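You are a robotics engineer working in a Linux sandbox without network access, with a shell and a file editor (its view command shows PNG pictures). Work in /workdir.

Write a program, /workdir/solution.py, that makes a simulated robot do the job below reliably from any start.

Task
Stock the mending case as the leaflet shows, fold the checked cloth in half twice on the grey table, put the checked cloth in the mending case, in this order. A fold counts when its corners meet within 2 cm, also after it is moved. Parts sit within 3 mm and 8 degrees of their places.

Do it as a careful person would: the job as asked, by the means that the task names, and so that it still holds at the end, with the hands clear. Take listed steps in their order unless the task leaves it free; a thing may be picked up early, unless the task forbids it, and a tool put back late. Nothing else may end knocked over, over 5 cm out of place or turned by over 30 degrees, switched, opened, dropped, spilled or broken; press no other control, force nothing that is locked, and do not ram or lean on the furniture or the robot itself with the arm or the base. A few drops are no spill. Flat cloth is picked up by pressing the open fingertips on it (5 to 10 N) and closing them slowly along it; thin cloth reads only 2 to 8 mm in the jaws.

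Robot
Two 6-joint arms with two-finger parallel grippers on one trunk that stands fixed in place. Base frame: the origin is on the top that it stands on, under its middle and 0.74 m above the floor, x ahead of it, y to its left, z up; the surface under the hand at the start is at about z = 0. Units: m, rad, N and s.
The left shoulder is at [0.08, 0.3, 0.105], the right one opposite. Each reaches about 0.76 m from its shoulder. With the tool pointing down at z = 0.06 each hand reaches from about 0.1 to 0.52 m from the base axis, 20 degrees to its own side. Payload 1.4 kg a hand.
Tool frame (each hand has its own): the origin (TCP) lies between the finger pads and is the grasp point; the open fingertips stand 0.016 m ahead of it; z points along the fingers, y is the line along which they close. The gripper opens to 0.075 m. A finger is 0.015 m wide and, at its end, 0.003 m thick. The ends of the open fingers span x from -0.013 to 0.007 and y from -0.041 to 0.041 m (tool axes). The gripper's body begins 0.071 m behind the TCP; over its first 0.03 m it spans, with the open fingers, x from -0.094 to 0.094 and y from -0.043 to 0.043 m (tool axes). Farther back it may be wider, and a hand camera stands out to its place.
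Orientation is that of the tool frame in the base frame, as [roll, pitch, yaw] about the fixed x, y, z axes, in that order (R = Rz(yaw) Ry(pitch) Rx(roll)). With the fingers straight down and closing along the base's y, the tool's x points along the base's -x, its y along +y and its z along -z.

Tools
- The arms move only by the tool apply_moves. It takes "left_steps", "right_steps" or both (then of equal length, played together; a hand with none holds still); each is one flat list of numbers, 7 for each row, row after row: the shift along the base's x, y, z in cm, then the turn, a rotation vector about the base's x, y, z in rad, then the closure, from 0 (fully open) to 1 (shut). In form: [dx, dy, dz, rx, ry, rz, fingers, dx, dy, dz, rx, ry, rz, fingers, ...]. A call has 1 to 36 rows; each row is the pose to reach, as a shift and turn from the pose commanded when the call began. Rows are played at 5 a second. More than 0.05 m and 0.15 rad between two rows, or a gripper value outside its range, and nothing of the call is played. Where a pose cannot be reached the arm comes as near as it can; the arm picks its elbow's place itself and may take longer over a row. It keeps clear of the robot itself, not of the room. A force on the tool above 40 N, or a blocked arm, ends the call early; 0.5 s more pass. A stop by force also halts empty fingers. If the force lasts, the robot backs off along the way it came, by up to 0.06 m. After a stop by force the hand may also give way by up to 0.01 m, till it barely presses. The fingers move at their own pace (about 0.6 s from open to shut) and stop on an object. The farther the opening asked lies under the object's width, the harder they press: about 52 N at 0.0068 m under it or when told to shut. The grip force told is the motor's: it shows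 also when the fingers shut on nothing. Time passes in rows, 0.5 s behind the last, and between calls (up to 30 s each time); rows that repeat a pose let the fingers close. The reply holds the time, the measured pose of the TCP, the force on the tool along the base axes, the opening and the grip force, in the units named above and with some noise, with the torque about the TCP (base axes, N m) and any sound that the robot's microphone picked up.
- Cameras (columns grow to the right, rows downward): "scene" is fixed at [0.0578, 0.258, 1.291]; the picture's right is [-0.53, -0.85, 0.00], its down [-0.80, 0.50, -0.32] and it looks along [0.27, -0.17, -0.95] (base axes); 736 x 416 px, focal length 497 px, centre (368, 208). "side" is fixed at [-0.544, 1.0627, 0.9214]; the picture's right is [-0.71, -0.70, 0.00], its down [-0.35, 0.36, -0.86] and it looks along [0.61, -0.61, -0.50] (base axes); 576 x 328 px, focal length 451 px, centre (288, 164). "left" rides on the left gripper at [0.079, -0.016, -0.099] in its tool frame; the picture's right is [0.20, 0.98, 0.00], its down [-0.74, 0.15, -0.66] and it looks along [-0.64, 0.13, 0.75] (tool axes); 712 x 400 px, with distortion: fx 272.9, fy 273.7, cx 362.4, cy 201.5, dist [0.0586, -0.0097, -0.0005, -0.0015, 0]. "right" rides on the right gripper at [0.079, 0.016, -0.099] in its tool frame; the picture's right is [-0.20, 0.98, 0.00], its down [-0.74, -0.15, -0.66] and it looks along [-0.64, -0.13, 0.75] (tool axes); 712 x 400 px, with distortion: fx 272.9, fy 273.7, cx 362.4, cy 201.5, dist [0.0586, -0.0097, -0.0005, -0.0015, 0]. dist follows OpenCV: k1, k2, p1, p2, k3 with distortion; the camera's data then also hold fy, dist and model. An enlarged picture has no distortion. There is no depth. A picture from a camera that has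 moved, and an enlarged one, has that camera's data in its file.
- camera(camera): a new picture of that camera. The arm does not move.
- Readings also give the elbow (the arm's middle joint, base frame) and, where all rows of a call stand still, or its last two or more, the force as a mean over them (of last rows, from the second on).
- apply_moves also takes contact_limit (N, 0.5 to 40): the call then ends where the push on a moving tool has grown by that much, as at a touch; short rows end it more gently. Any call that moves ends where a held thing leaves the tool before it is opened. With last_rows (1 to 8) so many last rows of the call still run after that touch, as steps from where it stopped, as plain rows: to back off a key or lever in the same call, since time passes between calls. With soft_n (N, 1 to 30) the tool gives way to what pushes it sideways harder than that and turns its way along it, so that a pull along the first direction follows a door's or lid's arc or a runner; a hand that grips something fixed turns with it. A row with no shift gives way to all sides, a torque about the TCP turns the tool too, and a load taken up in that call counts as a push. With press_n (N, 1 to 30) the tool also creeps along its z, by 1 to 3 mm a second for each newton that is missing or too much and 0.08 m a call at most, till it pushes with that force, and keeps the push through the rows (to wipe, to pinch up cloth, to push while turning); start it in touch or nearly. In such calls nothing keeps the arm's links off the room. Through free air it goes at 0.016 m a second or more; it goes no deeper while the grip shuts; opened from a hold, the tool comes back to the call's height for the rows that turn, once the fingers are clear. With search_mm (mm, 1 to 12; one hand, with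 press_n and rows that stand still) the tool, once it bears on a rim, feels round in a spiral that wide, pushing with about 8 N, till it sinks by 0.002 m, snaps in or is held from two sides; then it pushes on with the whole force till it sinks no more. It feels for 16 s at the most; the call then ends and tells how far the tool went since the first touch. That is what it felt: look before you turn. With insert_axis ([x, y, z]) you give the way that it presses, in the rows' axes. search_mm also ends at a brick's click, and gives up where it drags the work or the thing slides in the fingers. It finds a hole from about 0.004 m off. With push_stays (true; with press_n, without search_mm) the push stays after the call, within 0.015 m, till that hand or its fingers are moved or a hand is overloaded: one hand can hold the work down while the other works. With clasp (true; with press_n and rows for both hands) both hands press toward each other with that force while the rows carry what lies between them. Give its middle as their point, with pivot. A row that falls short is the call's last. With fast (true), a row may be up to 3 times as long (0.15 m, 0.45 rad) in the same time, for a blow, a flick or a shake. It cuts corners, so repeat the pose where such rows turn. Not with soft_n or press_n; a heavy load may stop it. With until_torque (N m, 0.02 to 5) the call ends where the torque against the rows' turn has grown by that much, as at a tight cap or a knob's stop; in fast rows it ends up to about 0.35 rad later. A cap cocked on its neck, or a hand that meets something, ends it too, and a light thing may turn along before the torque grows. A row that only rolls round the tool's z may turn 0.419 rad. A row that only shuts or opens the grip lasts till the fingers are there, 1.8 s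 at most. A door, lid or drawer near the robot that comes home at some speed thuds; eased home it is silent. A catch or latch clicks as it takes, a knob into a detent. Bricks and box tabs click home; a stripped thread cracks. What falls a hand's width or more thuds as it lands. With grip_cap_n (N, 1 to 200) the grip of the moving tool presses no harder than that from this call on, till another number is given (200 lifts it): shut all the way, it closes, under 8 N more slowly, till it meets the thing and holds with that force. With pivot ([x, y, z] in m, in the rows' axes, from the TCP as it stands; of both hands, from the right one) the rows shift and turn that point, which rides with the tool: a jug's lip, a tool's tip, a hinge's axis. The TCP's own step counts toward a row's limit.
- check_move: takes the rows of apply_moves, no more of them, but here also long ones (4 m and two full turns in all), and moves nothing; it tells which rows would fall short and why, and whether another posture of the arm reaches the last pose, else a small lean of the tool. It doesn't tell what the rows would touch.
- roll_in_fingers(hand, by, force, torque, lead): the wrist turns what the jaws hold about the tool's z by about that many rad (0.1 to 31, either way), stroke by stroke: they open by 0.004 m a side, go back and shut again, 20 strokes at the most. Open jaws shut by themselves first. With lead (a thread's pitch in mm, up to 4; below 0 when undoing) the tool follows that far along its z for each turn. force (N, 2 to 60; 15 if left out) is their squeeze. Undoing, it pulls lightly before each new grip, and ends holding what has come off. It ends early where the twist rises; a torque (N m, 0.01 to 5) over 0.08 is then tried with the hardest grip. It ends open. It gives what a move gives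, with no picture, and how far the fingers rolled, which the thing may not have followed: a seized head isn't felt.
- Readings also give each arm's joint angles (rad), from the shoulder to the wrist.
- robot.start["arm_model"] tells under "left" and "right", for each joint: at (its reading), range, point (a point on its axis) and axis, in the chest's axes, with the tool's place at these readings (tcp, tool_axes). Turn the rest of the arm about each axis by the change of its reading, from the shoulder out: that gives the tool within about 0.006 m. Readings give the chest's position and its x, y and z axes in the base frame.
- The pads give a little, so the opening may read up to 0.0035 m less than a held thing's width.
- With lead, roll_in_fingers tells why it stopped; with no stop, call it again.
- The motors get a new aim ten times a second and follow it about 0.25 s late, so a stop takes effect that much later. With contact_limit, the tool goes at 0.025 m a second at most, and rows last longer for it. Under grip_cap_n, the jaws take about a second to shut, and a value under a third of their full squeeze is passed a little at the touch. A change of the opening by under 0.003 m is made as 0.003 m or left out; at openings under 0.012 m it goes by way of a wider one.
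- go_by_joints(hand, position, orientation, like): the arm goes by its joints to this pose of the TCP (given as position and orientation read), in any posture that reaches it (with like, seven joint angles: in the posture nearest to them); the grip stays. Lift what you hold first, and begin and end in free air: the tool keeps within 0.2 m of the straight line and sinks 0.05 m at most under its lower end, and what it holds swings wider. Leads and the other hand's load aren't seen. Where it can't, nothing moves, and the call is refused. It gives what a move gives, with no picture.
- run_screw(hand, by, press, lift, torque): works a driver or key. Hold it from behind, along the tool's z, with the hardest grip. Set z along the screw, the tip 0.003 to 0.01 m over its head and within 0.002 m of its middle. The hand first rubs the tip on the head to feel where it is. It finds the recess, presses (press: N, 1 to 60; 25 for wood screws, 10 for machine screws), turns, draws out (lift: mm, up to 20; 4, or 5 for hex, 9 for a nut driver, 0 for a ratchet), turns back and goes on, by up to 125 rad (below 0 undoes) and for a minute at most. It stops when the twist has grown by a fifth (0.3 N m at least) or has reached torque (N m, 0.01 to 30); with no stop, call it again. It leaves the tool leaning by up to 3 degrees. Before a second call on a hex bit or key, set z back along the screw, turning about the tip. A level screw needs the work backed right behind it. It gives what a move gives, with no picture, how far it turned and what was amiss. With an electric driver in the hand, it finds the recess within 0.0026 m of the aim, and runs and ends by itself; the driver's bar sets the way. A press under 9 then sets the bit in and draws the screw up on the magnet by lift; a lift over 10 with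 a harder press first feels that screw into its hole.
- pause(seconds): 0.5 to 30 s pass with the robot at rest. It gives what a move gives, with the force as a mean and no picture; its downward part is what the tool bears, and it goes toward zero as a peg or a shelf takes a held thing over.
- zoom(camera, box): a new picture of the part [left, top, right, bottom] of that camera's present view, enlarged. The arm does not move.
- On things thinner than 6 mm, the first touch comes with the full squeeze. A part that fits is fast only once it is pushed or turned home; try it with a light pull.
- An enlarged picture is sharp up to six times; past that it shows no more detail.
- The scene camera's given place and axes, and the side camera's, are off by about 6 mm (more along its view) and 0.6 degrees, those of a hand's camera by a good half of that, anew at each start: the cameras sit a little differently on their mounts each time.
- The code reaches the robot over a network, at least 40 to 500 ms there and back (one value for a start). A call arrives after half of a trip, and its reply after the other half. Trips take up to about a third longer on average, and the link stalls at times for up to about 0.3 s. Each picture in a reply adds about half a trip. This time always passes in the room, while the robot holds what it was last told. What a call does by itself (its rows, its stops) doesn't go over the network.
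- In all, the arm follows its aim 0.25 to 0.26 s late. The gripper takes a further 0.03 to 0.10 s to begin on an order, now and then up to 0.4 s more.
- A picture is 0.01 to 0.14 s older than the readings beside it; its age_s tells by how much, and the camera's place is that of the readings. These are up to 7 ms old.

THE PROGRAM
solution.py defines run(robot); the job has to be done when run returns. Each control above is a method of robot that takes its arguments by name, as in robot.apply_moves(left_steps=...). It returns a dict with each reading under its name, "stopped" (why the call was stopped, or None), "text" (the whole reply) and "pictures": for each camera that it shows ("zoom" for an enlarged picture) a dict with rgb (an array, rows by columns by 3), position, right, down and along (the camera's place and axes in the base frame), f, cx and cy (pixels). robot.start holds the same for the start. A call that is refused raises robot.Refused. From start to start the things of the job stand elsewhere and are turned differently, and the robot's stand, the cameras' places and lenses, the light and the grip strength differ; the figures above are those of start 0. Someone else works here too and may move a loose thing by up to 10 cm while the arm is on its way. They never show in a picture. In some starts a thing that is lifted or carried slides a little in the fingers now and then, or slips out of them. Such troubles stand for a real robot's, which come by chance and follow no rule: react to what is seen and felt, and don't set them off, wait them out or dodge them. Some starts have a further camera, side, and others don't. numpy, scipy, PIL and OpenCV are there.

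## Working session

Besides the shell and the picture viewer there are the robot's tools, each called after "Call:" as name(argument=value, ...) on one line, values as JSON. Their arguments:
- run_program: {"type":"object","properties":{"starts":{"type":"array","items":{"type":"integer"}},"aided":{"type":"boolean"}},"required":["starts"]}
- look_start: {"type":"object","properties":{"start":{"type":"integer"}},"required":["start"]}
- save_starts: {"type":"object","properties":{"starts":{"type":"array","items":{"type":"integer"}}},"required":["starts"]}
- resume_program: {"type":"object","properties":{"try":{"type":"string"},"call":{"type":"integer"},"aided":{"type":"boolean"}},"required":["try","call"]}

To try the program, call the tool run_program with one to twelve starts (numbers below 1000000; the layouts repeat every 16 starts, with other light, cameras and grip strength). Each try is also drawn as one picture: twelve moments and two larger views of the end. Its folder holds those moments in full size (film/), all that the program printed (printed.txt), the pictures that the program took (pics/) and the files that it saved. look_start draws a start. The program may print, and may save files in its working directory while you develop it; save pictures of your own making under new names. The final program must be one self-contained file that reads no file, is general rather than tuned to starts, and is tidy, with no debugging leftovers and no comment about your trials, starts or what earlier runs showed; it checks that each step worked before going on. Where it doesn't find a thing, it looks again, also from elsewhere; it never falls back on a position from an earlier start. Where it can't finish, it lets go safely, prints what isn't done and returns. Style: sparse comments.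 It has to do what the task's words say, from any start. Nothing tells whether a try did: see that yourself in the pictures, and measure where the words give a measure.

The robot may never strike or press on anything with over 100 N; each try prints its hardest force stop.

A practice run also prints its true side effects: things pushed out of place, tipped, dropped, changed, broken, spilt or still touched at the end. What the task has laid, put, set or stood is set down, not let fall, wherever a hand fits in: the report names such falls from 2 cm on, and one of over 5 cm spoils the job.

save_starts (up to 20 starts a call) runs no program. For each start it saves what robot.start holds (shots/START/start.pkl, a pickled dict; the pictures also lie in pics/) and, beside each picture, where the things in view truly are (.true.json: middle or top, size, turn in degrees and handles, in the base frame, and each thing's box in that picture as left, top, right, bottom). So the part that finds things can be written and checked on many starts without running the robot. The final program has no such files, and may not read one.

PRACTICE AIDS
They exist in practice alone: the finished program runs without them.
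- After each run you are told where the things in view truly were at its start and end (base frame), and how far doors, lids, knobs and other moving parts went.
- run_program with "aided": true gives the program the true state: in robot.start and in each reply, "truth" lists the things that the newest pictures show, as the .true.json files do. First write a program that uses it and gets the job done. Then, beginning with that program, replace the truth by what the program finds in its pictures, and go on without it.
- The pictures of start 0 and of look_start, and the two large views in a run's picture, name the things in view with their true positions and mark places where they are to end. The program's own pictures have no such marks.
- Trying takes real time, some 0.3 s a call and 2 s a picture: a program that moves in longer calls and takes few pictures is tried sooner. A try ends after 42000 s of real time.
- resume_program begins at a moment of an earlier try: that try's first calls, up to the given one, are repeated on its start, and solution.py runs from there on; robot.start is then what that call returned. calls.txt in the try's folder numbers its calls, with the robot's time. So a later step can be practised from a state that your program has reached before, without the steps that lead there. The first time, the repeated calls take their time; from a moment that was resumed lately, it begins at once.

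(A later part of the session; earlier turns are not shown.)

Call:
run_program(starts=[529,536,537,538,539,540,541,542,543,544,546,547], aided=true)

```text
start 529: the program ran to its end; ended at 1419 s after 803 calls; force stops 0; side effects: none; picture: runs/191_start529/film.png
truly, at the start (base frame, m): cotton spool middle [0.13, -0.549, 0.017], turned 121.0 degrees; cotton spool middle [0.202, -0.575, 0.017], turned -163.0 degrees; cotton spool middle [0.37, -0.457, 0.017], turned -91.0 degrees; cotton spool middle [0.022, -0.419, 0.017], turned 75.0 degrees; cotton spool middle [0.473, -0.537, 0.017], turned 107.0 degrees; pin pot middle [0.28, -0.479, 0.013], turned 41.0 degrees; needle tube middle [0.431, -0.588, 0.031], turned 64.0 degrees; tape measure middle [0.617, -0.387, 0.008], turned 70.0 degrees; checked cloth middle [0.334, 0.078, 0.001], its own corners [[0.124, 0.201, 0.002], [0.21, -0.121, 0.001], [0.533, -0.041, 0.001], [0.446, 0.281, 0.001]], 100% lying open; mending case top [0.391, -0.292, 0.005], turned -90.0 degrees; mending case middle [0.348, -0.292, 0.017], turned -90.0 degrees; mending kit leaflet middle [0.614, 0.014, 0.143], turned -91.0 degrees
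truly, at the end (base frame, m): cotton spool middle [0.211, -0.202, 0.028], turned -162.0 degrees; cotton spool middle [0.212, -0.247, 0.028], turned -66.0 degrees; cotton spool middle [0.212, -0.292, 0.028], turned -85.0 degrees; cotton spool middle [0.211, -0.337, 0.028], turned 173.0 degrees; cotton spool middle [0.211, -0.382, 0.028], turned 151.0 degrees; pin pot middle [0.251, -0.308, 0.018], turned 77.0 degrees; thimble middle [0.254, -0.202, 0.022], turned 89.0 degrees; needle tube middle [0.253, -0.25, 0.036], turned 104.0 degrees; tape measure middle [0.253, -0.377, 0.013], turned 103.0 degrees; checked cloth middle [0.405, -0.291, 0.009], its own corners [[0.327, -0.217, 0.018], [0.333, -0.211, 0.006], [0.328, -0.209, 0.008], [0.324, -0.21, 0.02]], 27% lying open; grey table top [0.298, -0.07, 0.0], turned -90.0 degrees; mending case top [0.391, -0.292, 0.005], turned -90.0 degrees; mending case middle [0.348, -0.292, 0.017], turned -90.0 degrees
Not done: the corners of the folded cloth may not meet within 2 cm

start 536: the program ran to its end; ended at 1376 s after 834 calls; force stops 0; side effects: none; picture: runs/191_start536/film.png
truly, at the start (base frame, m): cotton spool middle [0.224, -0.436, 0.017], turned 161.0 degrees; cotton spool middle [0.141, -0.548, 0.017], turned 29.0 degrees; cotton spool middle [0.245, -0.538, 0.017], turned 99.0 degrees; cotton spool middle [0.599, -0.375, 0.017], turned 159.0 degrees; cotton spool middle [0.349, -0.529, 0.017], turned -36.0 degrees; pin pot middle [0.399, -0.422, 0.013], turned 82.0 degrees; thimble middle [0.494, -0.403, 0.011], turned -43.0 degrees; needle tube middle [0.197, -0.478, 0.031], turned 24.0 degrees; tape measure middle [0.031, -0.447, 0.008], turned 172.0 degrees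; checked cloth middle [0.335, 0.129, 0.001], its own corners [[0.145, 0.28, 0.002], [0.186, -0.051, 0.001], [0.516, -0.016, 0.001], [0.475, 0.315, 0.001]], 100% lying open; grey table top [0.298, -0.02, 0.0], turned -90.0 degrees; mending case top [0.391, -0.242, 0.005], turned -90.0 degrees; mending kit leaflet middle [0.611, 0.156, 0.143], turned -86.0 degrees; mending case middle [0.348, -0.242, 0.017], turned -90.0 degrees
truly, at the end (base frame, m): cotton spool middle [0.211, -0.151, 0.028], turned -81.0 degrees; cotton spool middle [0.211, -0.197, 0.028], turned 123.0 degrees; cotton spool middle [0.211, -0.241, 0.028], turned 145.0 degrees; cotton spool middle [0.211, -0.287, 0.028], turned -108.0 degrees; cotton spool middle [0.211, -0.332, 0.028], turned 43.0 degrees; pin pot middle [0.253, -0.258, 0.018], turned 100.0 degrees; thimble middle [0.253, -0.152, 0.022], turned -2.0 degrees; needle tube middle [0.253, -0.2, 0.036], turned 110.0 degrees; tape measure middle [0.251, -0.325, 0.013], turned -66.0 degrees; checked cloth middle [0.409, -0.246, 0.01], its own corners [[0.341, -0.16, 0.011], [0.326, -0.177, 0.006], [0.329, -0.169, 0.006], [0.33, -0.164, 0.019]], 27% lying open; grey table top [0.298, -0.02, 0.0], turned -90.0 degrees; mending case top [0.391, -0.242, 0.005], turned -90.0 degrees; mending case middle [0.348, -0.242, 0.017], turned -90.0 degrees; mending kit leaflet middle [0.611, 0.156, 0.143], turned -86.0 degrees
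Done.

start 537: the program ran to its end; ended at 870 s after 657 calls; force stops 0; side effects: none; picture: runs/191_start537/film.png
truly, at the start (base frame, m): cotton spool middle [0.367, -0.557, 0.017], turned -92.0 degrees; cotton spool middle [0.422, -0.606, 0.017], turned 103.0 degrees; cotton spool middle [0.454, -0.67, 0.017], turned 170.0 degrees; cotton spool middle [0.14, -0.508, 0.017], turned 2.0 degrees; cotton spool middle [0.188, -0.489, 0.017], turned 12.0 degrees; pin pot middle [0.661, -0.443, 0.013], turned 84.0 degrees; thimble middle [0.395, -0.515, 0.011], turned 91.0 degrees; needle tube middle [0.45, -0.559, 0.031], turned -173.0 degrees; tape measure middle [0.298, -0.525, 0.008], turned -175.0 degrees; checked cloth middle [0.336, 0.042, 0.001], its own corners [[0.105, 0.118, 0.002], [0.256, -0.179, 0.001], [0.555, -0.034, 0.001], [0.404, 0.264, 0.001]], 100% lying open; grey table top [0.348, -0.12, 0.0], turned -90.0 degrees; mending case top [0.441, -0.342, 0.005], turned -90.0 degrees; mending kit leaflet middle [0.66, 0.069, 0.143], turned -92.0 degrees; mending case middle [0.398, -0.342, 0.017], turned -90.0 degrees
truly, at the end (base frame, m): cotton spool middle [0.263, -0.252, 0.028], turned -52.0 degrees; cotton spool middle [0.264, -0.297, 0.028], turned -153.0 degrees; cotton spool middle [0.264, -0.342, 0.028], turned 179.0 degrees; cotton spool middle [0.264, -0.387, 0.028], turned 69.0 degrees; cotton spool middle [0.263, -0.432, 0.028], turned 29.0 degrees; pin pot middle [0.305, -0.358, 0.018], turned 116.0 degrees; thimble middle [0.305, -0.251, 0.022], turned 57.0 degrees; needle tube middle [0.305, -0.3, 0.036], turned -141.0 degrees; tape measure middle [0.305, -0.425, 0.013], turned -143.0 degrees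; checked cloth middle [0.464, -0.337, 0.01], its own corners [[0.394, -0.26, 0.019], [0.39, -0.254, 0.006], [0.39, -0.248, 0.008], [0.395, -0.25, 0.017]], 27% lying open; grey table top [0.348, -0.12, 0.0], turned -90.0 degrees; mending case top [0.443, -0.342, 0.005], turned -90.0 degrees; mending case middle [0.4, -0.342, 0.017], turned -90.0 degrees
Done.

start 538: the program ran to its end; ended at 1041 s after 779 calls; force stops 0; side effects: none; picture: runs/191_start538/film.png
truly, at the start (base frame, m): cotton spool middle [0.123, -0.439, 0.017], turned -124.0 degrees; cotton spool middle [0.41, -0.429, 0.017], turned -116.0 degrees; cotton spool middle [0.235, -0.405, 0.017], turned 1.0 degrees; cotton spool middle [0.623, -0.323, 0.017], turned -165.0 degrees; cotton spool middle [0.309, -0.442, 0.017], turned -82.0 degrees; pin pot middle [0.337, -0.519, 0.013], turned -90.0 degrees; thimble middle [0.503, -0.441, 0.011], turned 87.0 degrees; needle tube middle [0.338, -0.589, 0.031], turned 54.0 degrees; tape measure middle [0.554, -0.508, 0.008], turned -115.0 degrees; checked cloth middle [0.332, 0.099, 0.001], its own corners [[0.164, 0.275, 0.002], [0.159, -0.059, 0.001], [0.492, -0.07, 0.001], [0.496, 0.264, 0.001]], 100% lying open; grey table top [0.348, -0.02, 0.0], turned -90.0 degrees; mending case top [0.441, -0.242, 0.005], turned -90.0 degrees; mending kit leaflet middle [0.666, 0.09, 0.143], turned -88.0 degrees; mending case middle [0.398, -0.242, 0.017], turned -90.0 degrees
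truly, at the end (base frame, m): cotton spool middle [0.261, -0.152, 0.028], turned 53.0 degrees; cotton spool middle [0.262, -0.197, 0.028], turned -28.0 degrees; cotton spool middle [0.262, -0.242, 0.028], turned 23.0 degrees; cotton spool middle [0.262, -0.287, 0.028], turned -90.0 degrees; cotton spool middle [0.262, -0.332, 0.028], turned -60.0 degrees; pin pot middle [0.302, -0.259, 0.018], turned -63.0 degrees; thimble middle [0.304, -0.151, 0.022], turned 129.0 degrees; needle tube middle [0.303, -0.2, 0.036], turned 45.0 degrees; tape measure middle [0.303, -0.326, 0.013], turned -98.0 degrees; checked cloth middle [0.454, -0.259, 0.01], its own corners [[0.376, -0.19, 0.017], [0.368, -0.189, 0.006], [0.371, -0.179, 0.007], [0.373, -0.182, 0.019]], 28% lying open; grey table top [0.348, -0.02, 0.0], turned -90.0 degrees; mending case top [0.441, -0.242, 0.005], turned -90.0 degrees; mending kit leaflet middle [0.666, 0.09, 0.143], turned -88.0 degrees
Done.

start 539: the program ran to its end; ended at 1095 s after 745 calls; force stops 0; side effects: none; picture: runs/191_start539/film.png
truly, at the start (base frame, m): cotton spool middle [0.531, -0.618, 0.017], turned 7.0 degrees; cotton spool middle [0.054, -0.442, 0.017], turned -139.0 degrees; cotton spool middle [0.25, -0.578, 0.017], turned -179.0 degrees; cotton spool middle [0.106, -0.578, 0.017], turned 72.0 degrees; cotton spool middle [0.043, -0.569, 0.017], turned -162.0 degrees; pin pot middle [0.345, -0.66, 0.013], turned -10.0 degrees; thimble middle [0.105, -0.484, 0.011], turned 62.0 degrees; needle tube middle [0.322, -0.599, 0.031], turned 141.0 degrees; tape measure middle [0.41, -0.603, 0.008], turned 149.0 degrees; checked cloth middle [0.322, -0.073, 0.001], its own corners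 [[0.147, 0.096, 0.002], [0.156, -0.238, 0.001], [0.489, -0.235, 0.001], [0.479, 0.099, 0.001]], 100% lying open; grey table top [0.298, -0.17, 0.0], turned -90.0 degrees; mending case top [0.391, -0.392, 0.005], turned -90.0 degrees; mending case middle [0.348, -0.392, 0.017], turned -90.0 degrees; mending kit leaflet middle [0.611, -0.036, 0.143], turned -88.0 degrees
truly, at the end (base frame, m): cotton spool middle [0.211, -0.302, 0.028], turned -31.0 degrees; cotton spool middle [0.211, -0.347, 0.028], turned 53.0 degrees; cotton spool middle [0.211, -0.392, 0.028], turned -173.0 degrees; cotton spool middle [0.211, -0.437, 0.028], turned 64.0 degrees; cotton spool middle [0.211, -0.482, 0.028], turned -85.0 degrees; pin pot middle [0.252, -0.407, 0.018], turned 18.0 degrees; thimble middle [0.254, -0.302, 0.022], turned 141.0 degrees; needle tube middle [0.253, -0.35, 0.036], turned 176.0 degrees; tape measure middle [0.251, -0.477, 0.013], turned 124.0 degrees; checked cloth middle [0.397, -0.393, 0.009], its own corners [[0.323, -0.309, 0.016], [0.321, -0.32, 0.006], [0.322, -0.307, 0.007], [0.316, -0.309, 0.017]], 28% lying open; grey table top [0.298, -0.17, 0.0], turned -90.0 degrees; mending case top [0.391, -0.392, 0.005], turned -90.0 degrees; mending kit leaflet middle [0.611, -0.036, 0.143], turned -88.0 degrees; mending case middle [0.348, -0.392, 0.017], turned -90.0 degrees
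Done.

start 540: the program ran to its end; ended at 1013 s after 718 calls; force stops 0; side effects: none; picture: runs/191_start540/film.png
truly, at the start (base frame, m): cotton spool middle [0.262, -0.296, 0.017], turned -46.0 degrees; cotton spool middle [0.373, -0.397, 0.017], turned -142.0 degrees; cotton spool middle [0.131, -0.433, 0.017], turned -128.0 degrees; cotton spool middle [0.579, -0.356, 0.017], turned -25.0 degrees; cotton spool middle [0.436, -0.303, 0.017], turned 135.0 degrees; pin pot middle [0.485, -0.388, 0.013], turned 57.0 degrees; thimble middle [0.306, -0.489, 0.011], turned -143.0 degrees; needle tube middle [0.636, -0.378, 0.031], turned 104.0 degrees; tape measure middle [0.141, -0.214, 0.008], turned 153.0 degrees; checked cloth middle [0.353, 0.18, 0.001], its own corners [[0.157, 0.325, 0.002], [0.21, -0.005, 0.001], [0.539, 0.041, 0.001], [0.487, 0.37, 0.001]], 100% lying open; grey table top [0.348, 0.08, 0.0], turned -90.0 degrees; mending case top [0.441, -0.142, 0.005], turned -90.0 degrees; mending case middle [0.398, -0.142, 0.017], turned -90.0 degrees; mending kit leaflet middle [0.664, 0.196, 0.143], turned -93.0 degrees
truly, at the end (base frame, m): cotton spool middle [0.261, -0.051, 0.028], turned 31.0 degrees; cotton spool middle [0.261, -0.096, 0.028], turned -54.0 degrees; cotton spool middle [0.261, -0.142, 0.028], turned -123.0 degrees; cotton spool middle [0.261, -0.186, 0.028], turned -32.0 degrees; cotton spool middle [0.261, -0.232, 0.028], turned 153.0 degrees; pin pot middle [0.302, -0.158, 0.018], turned 69.0 degrees; thimble middle [0.303, -0.051, 0.022], turned -12.0 degrees; needle tube middle [0.303, -0.099, 0.036], turned 149.0 degrees; tape measure middle [0.302, -0.227, 0.013], turned 144.0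 degrees; checked cloth middle [0.454, -0.157, 0.01], its own corners [[0.356, -0.084, 0.01], [0.374, -0.094, 0.006], [0.379, -0.092, 0.007], [0.369, -0.07, 0.012]], 28% lying open; grey table top [0.348, 0.08, 0.0], turned -90.0 degrees; mending case top [0.441, -0.142, 0.005], turned -90.0 degrees; mending case middle [0.398, -0.142, 0.017], turned -90.0 degrees; mending kit leaflet middle [0.664, 0.196, 0.143], turned -93.0 degrees
Done.

start 541: the program ran to its end; ended at 1010 s after 751 calls; force stops 0; side effects: none; picture: runs/191_start541/film.png
truly, at the start (base frame, m): cotton spool middle [0.056, -0.473, 0.017], turned -27.0 degrees; cotton spool middle [0.288, -0.62, 0.017], turned 107.0 degrees; cotton spool middle [0.468, -0.498, 0.017], turned 150.0 degrees; cotton spool middle [0.14, -0.47, 0.017], turned 128.0 degrees; cotton spool middle [0.198, -0.545, 0.017], turned -156.0 degrees; pin pot middle [0.396, -0.567, 0.013], turned 113.0 degrees; thimble middle [0.585, -0.343, 0.011], turned 150.0 degrees; needle tube middle [0.487, -0.581, 0.031], turned -117.0 degrees; tape measure middle [0.256, -0.475, 0.008], turned 70.0 degrees; checked cloth middle [0.334, 0.066, 0.001], its own corners [[0.168, 0.244, 0.002], [0.159, -0.089, 0.001], [0.491, -0.105, 0.001], [0.5, 0.229, 0.001]], 100% lying open; grey table top [0.298, -0.07, 0.0], turned -90.0 degrees; mending case top [0.391, -0.292, 0.005], turned -90.0 degrees; mending kit leaflet middle [0.613, 0.055, 0.143], turned -87.0 degrees
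truly, at the end (base frame, m): cotton spool middle [0.211, -0.202, 0.028], turned 83.0 degrees; cotton spool middle [0.21, -0.247, 0.028], turned 152.0 degrees; cotton spool middle [0.21, -0.292, 0.028], turned 110.0 degrees; cotton spool middle [0.211, -0.337, 0.028], turned 114.0 degrees; cotton spool middle [0.211, -0.382, 0.028], turned -79.0 degrees; pin pot middle [0.252, -0.308, 0.018], turned 144.0 degrees; thimble middle [0.254, -0.202, 0.022], turned 170.0 degrees; needle tube middle [0.253, -0.25, 0.036], turned -83.0 degrees; tape measure middle [0.251, -0.375, 0.013], turned 100.0 degrees; checked cloth middle [0.406, -0.288, 0.011], its own corners [[0.334, -0.215, 0.017], [0.34, -0.19, 0.007], [0.343, -0.193, 0.008], [0.344, -0.205, 0.016]], 27% lying open; grey table top [0.298, -0.07, 0.0], turned -90.0 degrees; mending case top [0.391, -0.292, 0.005], turned -90.0 degrees; mending case middle [0.348, -0.292, 0.017], turned -90.0 degrees; mending kit leaflet middle [0.613, 0.055, 0.143], turned -87.0 degrees
Done.

start 542: the program ran to its end; ended at 1274 s after 796 calls; force stops 0; side effects: none; picture: runs/191_start542/film.png
truly, at the start (base frame, m): cotton spool middle [0.465, -0.314, 0.017], turned 29.0 degrees; cotton spool middle [0.592, -0.308, 0.017], turned -33.0 degrees; cotton spool middle [0.27, -0.454, 0.017], turned 60.0 degrees; cotton spool middle [0.146, -0.342, 0.017], turned 137.0 degrees; cotton spool middle [0.273, -0.372, 0.017], turned 65.0 degrees; pin pot middle [0.342, -0.43, 0.013], turned 57.0 degrees; thimble middle [0.162, -0.124, 0.011], turned 9.0 degrees; needle tube middle [0.473, -0.396, 0.031], turned -18.0 degrees; tape measure middle [0.331, -0.327, 0.008], turned -177.0 degrees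; checked cloth middle [0.369, 0.211, 0.001], its own corners [[0.194, 0.38, 0.002], [0.203, 0.046, 0.001], [0.536, 0.049, 0.001], [0.526, 0.383, 0.001]], 100% lying open; grey table top [0.348, 0.08, 0.0], turned -90.0 degrees; mending case top [0.441, -0.142, 0.005], turned -90.0 degrees; mending case middle [0.398, -0.142, 0.017], turned -90.0 degrees; mending kit leaflet middle [0.674, 0.284, 0.143], turned -91.0 degrees
truly, at the end (base frame, m): cotton spool middle [0.261, -0.052, 0.028], turned 110.0 degrees; cotton spool middle [0.261, -0.097, 0.028], turned 35.0 degrees; cotton spool middle [0.261, -0.142, 0.028], turned 83.0 degrees; cotton spool middle [0.261, -0.187, 0.028], turned -145.0 degrees; cotton spool middle [0.261, -0.232, 0.028], turned 103.0 degrees; pin pot middle [0.302, -0.159, 0.018], turned 83.0 degrees; thimble middle [0.303, -0.051, 0.022], turned -46.0 degrees; needle tube middle [0.303, -0.1, 0.036], turned 30.0 degrees; tape measure middle [0.303, -0.226, 0.013], turned -165.0 degrees; checked cloth middle [0.445, -0.148, 0.01], its own corners [[0.372, -0.066, 0.016], [0.373, -0.064, 0.006], [0.382, -0.057, 0.007], [0.372, -0.06, 0.015]], 27% lying open; grey table top [0.348, 0.08, 0.0], turned -90.0 degrees; mending case top [0.441, -0.142, 0.005], turned -90.0 degrees; mending case middle [0.398, -0.142, 0.017], turned -90.0 degrees
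Done.

start 543: the program ran to its end; ended at 1121 s after 716 calls; force stops 0; side effects: none; picture: runs/191_start543/film.png
truly, at the start (base frame, m): cotton spool middle [0.34, -0.462, 0.017], turned 42.0 degrees; cotton spool middle [0.438, -0.356, 0.017], turned 110.0 degrees; cotton spool middle [0.577, -0.315, 0.017], turned -36.0 degrees; cotton spool middle [0.215, -0.371, 0.017], turned 172.0 degrees; cotton spool middle [0.581, -0.475, 0.017], turned 101.0 degrees; needle tube middle [0.269, -0.467, 0.031], turned -115.0 degrees; tape measure middle [0.149, -0.461, 0.008], turned -81.0 degrees; checked cloth middle [0.335, 0.195, 0.001], its own corners [[0.136, 0.335, 0.002], [0.197, 0.007, 0.001], [0.525, 0.061, 0.001], [0.464, 0.389, 0.001]], 100% lying open; grey table top [0.348, 0.08, 0.0], turned -90.0 degrees; mending case top [0.441, -0.142, 0.005], turned -90.0 degrees; mending case middle [0.398, -0.142, 0.017], turned -90.0 degrees; mending kit leaflet middle [0.659, 0.2, 0.143], turned -88.0 degrees
truly, at the end (base frame, m): cotton spool middle [0.261, -0.052, 0.028], turned 141.0 degrees; cotton spool middle [0.261, -0.097, 0.028], turned -174.0 degrees; cotton spool middle [0.261, -0.142, 0.028], turned -24.0 degrees; cotton spool middle [0.261, -0.187, 0.028], turned -133.0 degrees; cotton spool middle [0.261, -0.233, 0.028], turned 112.0 degrees; pin pot middle [0.303, -0.157, 0.018], turned 168.0 degrees; thimble middle [0.303, -0.053, 0.022], turned -153.0 degrees; needle tube middle [0.302, -0.101, 0.036], turned -59.0 degrees; tape measure middle [0.301, -0.227, 0.013], turned -99.0 degrees; checked cloth middle [0.446, -0.165, 0.01], its own corners [[0.36, -0.1, 0.017], [0.357, -0.102, 0.006], [0.358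, -0.089, 0.006], [0.357, -0.096, 0.017]], 27% lying open; grey table top [0.348, 0.08, 0.0], turned -90.0 degrees; mending case top [0.441, -0.142, 0.005], turned -90.0 degrees; mending case middle [0.398, -0.142, 0.017], turned -90.0 degrees
Done.

start 544: the program ran to its end; ended at 992 s after 753 calls; force stops 0; side effects: none; picture: runs/191_start544/film.png
truly, at the start (base frame, m): cotton spool middle [0.608, -0.289, 0.017], turned -85.0 degrees; cotton spool middle [0.57, -0.341, 0.017], turned -99.0 degrees; cotton spool middle [0.171, -0.197, 0.017], turned 55.0 degrees; cotton spool middle [0.337, -0.315, 0.017], turned 88.0 degrees; cotton spool middle [0.617, -0.213, 0.017], turned -111.0 degrees; pin pot middle [0.293, -0.381, 0.013], turned 149.0 degrees; thimble middle [0.333, -0.47, 0.011], turned -112.0 degrees; needle tube middle [0.398, -0.299, 0.031], turned 33.0 degrees; tape measure middle [0.475, -0.467, 0.008], turned -158.0 degrees; checked cloth middle [0.386, 0.232, 0.001], its own corners [[0.227, 0.417, 0.002], [0.205, 0.084, 0.001], [0.536, 0.055, 0.001], [0.559, 0.388, 0.001]], 100% lying open; grey table top [0.348, 0.08, 0.0], turned -90.0 degrees; mending case top [0.441, -0.142, 0.005], turned -90.0 degrees; mending case middle [0.398, -0.142, 0.017], turned -90.0 degrees; mending kit leaflet middle [0.647, 0.203, 0.143], turned -90.0 degrees
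truly, at the end (base frame, m): cotton spool middle [0.261, -0.052, 0.028], turned -13.0 degrees; cotton spool middle [0.261, -0.096, 0.028], turned -22.0 degrees; cotton spool middle [0.261, -0.141, 0.028], turned 35.0 degrees; cotton spool middle [0.261, -0.187, 0.028], turned 92.0 degrees; cotton spool middle [0.261, -0.231, 0.028], turned -146.0 degrees; pin pot middle [0.303, -0.157, 0.018], turned 174.0 degrees; thimble middle [0.303, -0.052, 0.022], turned 35.0 degrees; needle tube middle [0.303, -0.099, 0.036], turned 72.0 degrees; tape measure middle [0.302, -0.225, 0.013], turned -148.0 degrees; checked cloth middle [0.451, -0.163, 0.01], its own corners [[0.368, -0.097, 0.017], [0.363, -0.096, 0.006], [0.366, -0.088, 0.007], [0.366, -0.089, 0.016]], 27% lying open; grey table top [0.348, 0.08, 0.0], turned -90.0 degrees; mending case top [0.441, -0.142, 0.005], turned -90.0 degrees; mending case middle [0.398, -0.142, 0.017], turned -90.0 degrees; mending kit leaflet middle [0.647, 0.203, 0.143], turned -90.0 degrees
Not done: the corners of the folded cloth may not meet within 2 cm

start 546: the program ran to its end; ended at 1114 s after 699 calls; force stops 0; side effects: none; picture: runs/191_start546/film.png
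truly, at the start (base frame, m): cotton spool middle [0.306, -0.59, 0.017], turned 42.0 degrees; cotton spool middle [0.118, -0.582, 0.017], turned -128.0 degrees; cotton spool middle [0.396, -0.587, 0.017], turned -150.0 degrees; cotton spool middle [-0.015, -0.398, 0.017], turned 23.0 degrees; cotton spool middle [0.114, -0.524, 0.017], turned 66.0 degrees; pin pot middle [0.403, -0.642, 0.013], turned 72.0 degrees; thimble middle [0.24, -0.616, 0.011], turned 137.0 degrees; needle tube middle [0.537, -0.478, 0.031], turned -17.0 degrees; tape measure middle [0.127, -0.659, 0.008], turned 171.0 degrees; checked cloth middle [0.277, -0.04, 0.001], its own corners [[0.059, 0.07, 0.002], [0.166, -0.246, 0.001], [0.483, -0.146, 0.001], [0.377, 0.17, 0.001]], 100% lying open; grey table top [0.298, -0.17, 0.0], turned -90.0 degrees; mending case top [0.391, -0.392, 0.005], turned -90.0 degrees; mending case middle [0.348, -0.392, 0.017], turned -90.0 degrees; mending kit leaflet middle [0.613, -0.023, 0.143], turned -88.0 degrees
truly, at the end (base frame, m): cotton spool middle [0.21, -0.302, 0.028], turned 169.0 degrees; cotton spool middle [0.211, -0.347, 0.028], turned 17.0 degrees; cotton spool middle [0.211, -0.392, 0.028], turned -151.0 degrees; cotton spool middle [0.211, -0.436, 0.028], turned 174.0 degrees; cotton spool middle [0.211, -0.482, 0.028], turned 143.0 degrees; pin pot middle [0.252, -0.407, 0.018], turned 99.0 degrees; thimble middle [0.253, -0.302, 0.022], turned -114.0 degrees; needle tube middle [0.253, -0.35, 0.036], turned -26.0 degrees; tape measure middle [0.253, -0.476, 0.013], turned 71.0 degrees; checked cloth middle [0.391, -0.388, 0.01], its own corners [[0.313, -0.308, 0.019], [0.317, -0.312, 0.006], [0.318, -0.303, 0.008], [0.315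, -0.303, 0.016]], 27% lying open; grey table top [0.298, -0.17, 0.0], turned -90.0 degrees; mending case top [0.391, -0.392, 0.005], turned -90.0 degrees; mending case middle [0.348, -0.392, 0.017], turned -90.0 degrees; mending kit leaflet middle [0.613, -0.023, 0.143], turned -88.0 degrees
Done.

start 547: the program ran to its end; ended at 991 s after 729 calls; force stops 0; side effects: none; picture: runs/191_start547/film.png
truly, at the start (base frame, m): cotton spool middle [0.429, -0.584, 0.017], turned 102.0 degrees; cotton spool middle [0.557, -0.492, 0.017], turned -61.0 degrees; cotton spool middle [0.473, -0.566, 0.017], turned -85.0 degrees; cotton spool middle [-0.007, -0.446, 0.017], turned 120.0 degrees; cotton spool middle [0.31, -0.71, 0.017], turned 102.0 degrees; pin pot middle [0.603, -0.441, 0.013], turned -161.0 degrees; thimble middle [0.214, -0.69, 0.011], turned 23.0 degrees; needle tube middle [0.584, -0.56, 0.031], turned -131.0 degrees; tape measure middle [0.243, -0.606, 0.008], turned 13.0 degrees; checked cloth middle [0.323, -0.017, 0.001], its own corners [[0.105, 0.092, 0.002], [0.213, -0.224, 0.001], [0.529, -0.122, 0.001], [0.421, 0.194, 0.001]], 100% lying open; grey table top [0.298, -0.17, 0.0], turned -90.0 degrees; mending case top [0.391, -0.392, 0.005], turned -90.0 degrees; mending kit leaflet middle [0.614, 0.011, 0.143], turned -91.0 degrees; mending case middle [0.348, -0.392, 0.017], turned -90.0 degrees
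truly, at the end (base frame, m): cotton spool middle [0.211, -0.302, 0.028], turned -158.0 degrees; cotton spool middle [0.211, -0.347, 0.028], turned -116.0 degrees; cotton spool middle [0.211, -0.392, 0.028], turned -126.0 degrees; cotton spool middle [0.211, -0.437, 0.028], turned 170.0 degrees; cotton spool middle [0.21, -0.482, 0.028], turned 30.0 degrees; pin pot middle [0.253, -0.409, 0.018], turned -132.0 degrees; thimble middle [0.253, -0.301, 0.022], turned 24.0 degrees; needle tube middle [0.253, -0.35, 0.036], turned -139.0 degrees; tape measure middle [0.253, -0.476, 0.013], turned 27.0 degrees; checked cloth middle [0.39, -0.394, 0.013], its own corners [[0.321, -0.324, 0.018], [0.317, -0.302, 0.007], [0.323, -0.305, 0.008], [0.326, -0.314, 0.013]], 26% lying open; grey table top [0.298, -0.17, 0.0], turned -90.0 degrees; mending case top [0.391, -0.392, 0.005], turned -90.0 degrees; mending kit leaflet middle [0.614, 0.011, 0.143], turned -91.0 degrees; mending case middle [0.348, -0.392, 0.017], turned -90.0 degrees
Done.
```

```bash
cd /workdir; python3 t156.py '191_'; python3 f13.py '191_' | tail -3; grep -H "TROUBLE\|REFUSED" runs/191_*/log.txt | cut -c14-190
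```

```text
191/547  near0 hop0 gaps 4.1 3.1 fb -14.3 past 10.6 lastmove -2.7  18, 17,10   4,  7, 8 c2x -3 M29 |  20,  1,10  10,  6, 6 c2x  2 M24 |
191/536  near0 hop1 gaps 2.8 3.2 fb -12.0 past  4.7 lastmove  1.7 -17, 16, 4  -8, -1,14 c2x -3 M25 | -13, 14, 5  -9,  2,13 c2x -4 M23 |
191/539  near0 hop0 gaps 2.5 3.2 fb  -5.2 past -4.1 lastmove  0.9  -6,  2, 9  -1, -9,12 c2x -6 M18 |  -4,  2,10  -4, -6,10 c2x -6 M16 |
191/541  near0 hop0 gaps 3.2 2.8 fb  -3.5 past  1.1 lastmove -5.7  22, 10,12   9,  8,12 c2x -1 M27 |  24, -8,10  14,  2, 8 c2x  2 M27 |
191/544  near1 hop0 gaps 2.4 2.6 fb  -0.3 past -2.9 lastmove -0.1   2,  0,10  -4, -2,10 c2x -3 M12 |   5,  4,10  -3,  2,10 c2x -4 M13 |
191/529  near0 hop1 gaps 2.4 2.1 fb   0.8 past -5.6 lastmove  0.9   3,  4, 9  -1, -6,16 c2x -3 M19 |   7, -4,11   0, -6,13 c2x -1 M16 |
191/537  near0 hop0 gaps 2.3 2.0 fb   1.6 past -0.9 lastmove  0.3   5,  1,12  -3, -1, 8 c2x -2 M13 |   9,  4,12  -1,  5,10 c2x -3 M16 |
191/542  near1 hop0 gaps 3.0 2.6 fb   1.6 past -2.7 lastmove  0.4   4, -4,10   2, -8, 9 c2x -4 M14 |   6, -6,10   0, -6, 8 c2x -4 M16 |
191/543  near1 hop0 gaps 2.9 2.6 fb   4.3 past -3.4 lastmove  1.4   4,  3,11  -1, -2,13 c2x -6 M15 |   4,  2,11   0,  0,11 c2x -6 M15 |
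191/546  near0 hop0 gaps 2.9 2.9 fb   4.6 past -2.1 lastmove -0.2  -1, -1,12  -5, -1,10 c2x -4 M14 |   0, -4,12  -4, -2, 9 c2x -4 M14 |
191/538  near0 hop0 gaps 2.5 2.4 fb   8.8 past -3.1 lastmove  0.2   4,  2,12  -3, -1,10 c2x -4 M13 |   6,  6,10  -2,  4,12 c2x -5 M15 |
191/540  near1 hop0 gaps 2.3 2.7 fb  13.2 past -3.9 lastmove -3.0   0,-13,10 -26,-10, 4 c2x -1 M29 |  -9,-20, 4 -23, -8, 6 c2x -1 M25 |
12 mean [ 3.1  3.5 10. ] [-2.8 -2.7 10.5] [-3.3 -1.2  0.4] sd [9.2 8.1 2.2] [7.5 6.3 2.9] [1.5 1.6 0.3] M 12 13 13 14 14 15 18 19 25 27 29 29
12 mean [ 4.6 -0.8  9.5] [-1.9 -0.6  9.7] [-3.   1.2  0.5] sd [10.1  8.1  2.5] [8.7 4.6 2.4] [2.6 1.7 0.3] M 13 14 15 15 16 16 16 16 23 24 25 27
soft fail 0.42, with shift (-1, 3) 0.39
t536/log.txt:100 166s  TROUBLE pin pot Trouble('it is no longer where it was') [('pick', 1691), ('sight', 1683)]
t536/log.txt:170 284s  TROUBLE tape measure Trouble('the right arm cannot get there') [('insert', 1770), ('go_to_any', 1238)]
t536/log.txt:177 297s  TROUBLE tape measure Stopped('stopped in row 14 (right hand): the arm was blocked (forearm on something outside); the commanded pose is now the measured o
t536/log.txt:185 310s  TROUBLE tape measure Stopped('stopped in row 12 (right hand): the arm was blocked; the commanded pose is now the measured one') [('recover', 1863), ('set_
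t539/log.txt:145 216s  TROUBLE tape measure Stopped('stopped in row 7 (right hand): the held thing left the tool; the commanded pose is now the measured one') [('pick', 1703), (
t540/log.txt:389 515s  TROUBLE brown Trouble('it is no longer where it was') [('pick', 1691), ('sight', 1683)]
t541/log.txt:251 327s  TROUBLE teal Trouble('it is no longer where it was') [('pick', 1691), ('sight', 1683)]
t543/log.txt:145 234s  TROUBLE tape measure Stopped('stopped in row 7 (right hand): the held thing left the tool; the commanded pose is now the measured one') [('pick', 1703), (
t544/log.txt:370 451s  TROUBLE grey Trouble('it is no longer where it was') [('pick', 1691), ('sight', 1683)]
t546/log.txt:368 559s  TROUBLE grey Trouble('it is no longer where it was') [('pick', 1691), ('sight', 1683)]
t547/log.txt:132 178s  TROUBLE tape measure Trouble('it is no longer where it was') [('pick', 1691), ('sight', 1683)]
```

```bash
cd /workdir; awk '$1>=158 && $1<=192' runs/191_start536/log.txt | grep -v "view \|case fit" | cut -c1-250
```

```text
158 268s     move r 4  [  75.3 -428.1  120.7] F [-0.5, -1.2, -1.5] gap 0.0636 0.1
160 270s     move r 7  [  27.8 -438.7   76.5] F [1.7, -0.1, 1.3] gap 0.0636 0.0
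163 270s  sighted tape measure[  24.2 -443.1    0. ][0. 0. 1.]0.93 tape measure[  25.4 -444.1    0. ][-0.  0.  1.]0.89
164 273s     move r 2  [  27.5 -440.5   71.5] F [-0.1, 0.2, 1.2] gap 0.0636 0.0
165 277s     move r 15  [  25.9 -442.3   23.7] F [-0.1, 1.1, -1.0] gap 0.0636 0.0
166 277s  sighted tape measure[  25.4 -444.1    0. ][-0.  0.  1.]0.93 tape measure[  25.9 -443.9    0.2][-0.  0.  1.]0.89
166 277s  grasp miss [ 0.1038 -1.2558  0.9968]
167 280s     move r 7 {'grip_cap_n': 25} [  25.8 -442.3   23.6] F [-0.9, -1.4, 0.1] gap 0.0348 7.1
168 282s     move r 3  [  26.1 -442.3   23.6] F [-1.2, 0.9, 0.6] gap 0.0346 22.7
169 282s  held tape measure[ 1.2 -0.4 23.6][-0.09 -0.   -1.  ]0.93
170 284s     move r 4  [  26.7 -440.7   42.4] F [-1.1, 0.2, -0.9] gap 0.0346 22.2
170 284s  TROUBLE tape measure Trouble('the right arm cannot get there') [('insert', 1770), ('go_to_any', 1238)]
172 287s     move r 5  [  26.3 -442.7   71.7] F [-0.9, 0.2, -1.5] gap 0.0346 22.5
173 287s  held tape measure[ 1.2 -0.3 23.6][-0.09 -0.   -1.  ]0.96
175 293s  move r 14  [ -30.9 -558.4   49. ] F [4.8, 6.2, 0.1] gap 0.0346 22.6 the right forearm leant on something, up to 14 N
176 293s  held tape measure[ 1.3 -0.3 23.6][-0.09 -0.   -1.  ]0.94
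176 293s  ASIDE [-0.0316 -0.5569  0.    ] lean 0.0938 0.0939
177 297s  move r 16  [ -34.8 -561.5   30.1] F [-0.1, -0.1, -0.2] gap 0.0346 22.9 the right forearm leant on something, up to 17 N stops so far: 1 stopped in row 14 (right hand): the arm was blocked (forearm on something outside); the commanded pose i
177 297s  TROUBLE tape measure Stopped('stopped in row 14 (right hand): the arm was blocked (forearm on something outside); the commanded pose is now the measured one') [('recover', 1863), ('set_aside', 1847), ('quiver', 1172)]
180 302s  move r 5  [ -33.  -558.6   53.9] F [0.4, -0.4, -1.5] gap 0.0346 22.5 the right forearm leant on something, up to 8 N stops so far: 1
181 302s  held tape measure[ 1.3 -0.3 23.6][-0.09 -0.   -1.  ]0.94
183 306s  move r 5  [ -34.8 -560.    53. ] F [2.0, 2.5, 0.9] gap 0.0346 22.0 the right forearm leant on something, up to 17 N stops so far: 1
184 306s  held tape measure[ 1.3 -0.3 23.5][-0.09 -0.   -1.  ]0.94
184 306s  ASIDE [-0.0355 -0.5585  0.    ] lean 0.0938 0.0938
185 310s  move r 16  [ -36.7 -563.4   33.9] F [-0.1, 0.4, -0.4] gap 0.0346 22.4 the right forearm leant on something, up to 16 N stops so far: 2 stopped in row 12 (right hand): the arm was blocked; the commanded pose is now the measured one
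185 310s  TROUBLE tape measure Stopped('stopped in row 12 (right hand): the arm was blocked; the commanded pose is now the measured one') [('recover', 1863), ('set_aside', 1847), ('quiver', 1172)]
188 314s  move r 5  [ -34.9 -560.1   56.7] F [0.2, 1.1, -0.9] gap 0.0346 21.6 stops so far: 2
189 314s  held tape measure[ 1.3 -0.3 23.5][-0.09 -0.   -1.  ]0.94
191 318s  move r 5  [ -36.3 -560.6   55.8] F [1.5, 3.8, 2.3] gap 0.0344 21.9 the right forearm leant on something, up to 18 N stops so far: 2
192 318s  held tape measure[ 1.3 -0.3 23.5][-0.09 -0.   -1.  ]0.96
192 318s  ASIDE [-0.0373 -0.5594  0.    ] lean 0.0938 0.0938
```

```bash
cd /workdir && sed -n '/    def insert/,/^    def [a-z_]*(.*/p' src/6_stock.py | head -40; sed -n '/    def recover/,$p' src/6_stock.py
```

```text
    def insert(self):
        arm, name = self.arm, self.arm.held.name
        x, y, top, bottom = SEATS[name]
        dev_drop(self)  #D
        arm.go_to_any(shifted(self.standing_poses(self.seat(name))[0], (top - bottom + .016) * Z))
        part, case = self.held_in_case(self.room.case)
        for _ in range(3):
            upright = rot(case[:3, :3] @ np.cross(part.axis, Z))
            hover = pose(apply(case, [x, y, top + .004]), upright) @ pose(-apply(case, part.foot)) @ arm.tool
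            if arm.clearance([hover, shifted(hover, (bottom - top - .004) * Z)]).min() < -.003:
                raise Trouble('it has turned in the fingers')
            arm.settle(hover)
            part, case = self.held_in_case(case)
            if part.axis[2] > np.cos(.035):
                break
        hover = shifted(hover, case[:3, :3] @ ([x, y, top + .003] - part.foot))
        for attempt in range(12):
            arm.settle(hover)
            part, case = self.push_down(.0105, case)
            if .001 < top - part.foot[2] < .0035:
                part, case = self.push_down(.004, case)
            if part.foot[2] < top - .003:
                break
            if part.axis[2] < np.cos(.12) or norm(part.foot - [x, y, top]) > .008:
                raise Trouble('it has slid in the fingers')
            eye = apply(inverse(case), place(arm.tool @ arm.mount))
            on_rim = eye + (part.foot - eye) * (top - .0003 - eye[2]) / (part.foot[2] - eye[2])
            scatter = rot(2.4 * attempt * Z) @ X * .0005 * np.sqrt(max(attempt - 1, 0))
            hover = shifted(hover, case[:3, :3] @ flat([x, y, top] - on_rim + scatter) * (.6 if attempt else .8))
            dev('on rim', (on_rim - [x, y, top]) * 1000)  #D
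        else:
            raise Trouble('it does not go in')
        dev('PECKS', name, attempt + 1)  #D
        for _ in range(3):
            part, case = self.push_down(part.foot[2] - bottom + .004, case)
            if part.foot[2] < bottom + .0015:
                break
        arm.glide(shifted(arm.goal, (arm.tool[2, 3] - arm.goal[2, 3]) * Z))
        part = self.release()
        if not self.sits(part, case):
    def recover(self):
        """Get the hand free and empty after a step that did not work."""
        arm = self.arm
        self.rig.call('pause', seconds=.5)
        if norm(place(arm.goal) - place(arm.tool)) > .009 or arm.halted:
            arm.retake_aim()
        if arm.held is not None and self.holding():
            arm.glide(arm.raised(arm.goal, .03), .008)
            with suppress(Trouble):
                self.check_hold()
            self.set_aside()
            return
        if arm.held is not None:
            self.fallen, arm.held = Part(arm.held.name, self.room.grounded(tip(arm.tool))), None
            self.lose(self.fallen)
        if arm.tool[2, 3] < .07:
            arm.set_opening(min(arm.gap + .012, OPEN))
            arm.withdraw()

    def lose(self, part):
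        dev('LOST', part)  #D
        self.unseen[norm(self.spots - part.foot) < .13], self.searches = 1, 0

    def fell_home(self):
        """Whether the fallen part has dropped into its seat."""
        part = Part(self.fallen.name, self.seat(self.fallen.name))
        if norm(self.fallen.foot - part.foot) > .05:
            return False
        self.face(part)
        if not self.sits(part, self.room.case):
            return False
        self.room.parts[:] = [old for old in self.room.parts if norm(old.middle - part.middle) > .017] + [part]
        part.known = True
        return True

    def stock(self, name):
        """Set a part in its place. Returns the fault if that cannot be done."""
        save_state(self, self.rig, name[:4].strip())  #D
        self.fallen, self.searches = None, 0
        for self.failures in range(10):
            try:
                if self.failures:
                    self.recover()
                    self.rig.stand_aside(self.room.case_area())
                    follow_case(self.rig)
                if not (self.fallen and self.fell_home()):
                    self.pick(self.find(name))
                    self.insert()
                return None
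            except SETBACKS as trouble:
                reason = trouble
                dev('TROUBLE', name, repr(reason), [(x.name, x.lineno) for x in traceback.extract_tb(trouble.__traceback__)][1:4])  #D
        with suppress(*SETBACKS):
            self.recover()
        return f'set the {name}{" spool" * (name in THREADS)} in its place ({reason})'

    def stock_all(self):
        """Stock the case in the leaflet's order. Returns what could not be done."""
        while len(self.room.parts) < len(ORDER) and self.searches < 8:
            self.search()
        return [fault for fault in map(self.stock, ORDER) if fault]
```

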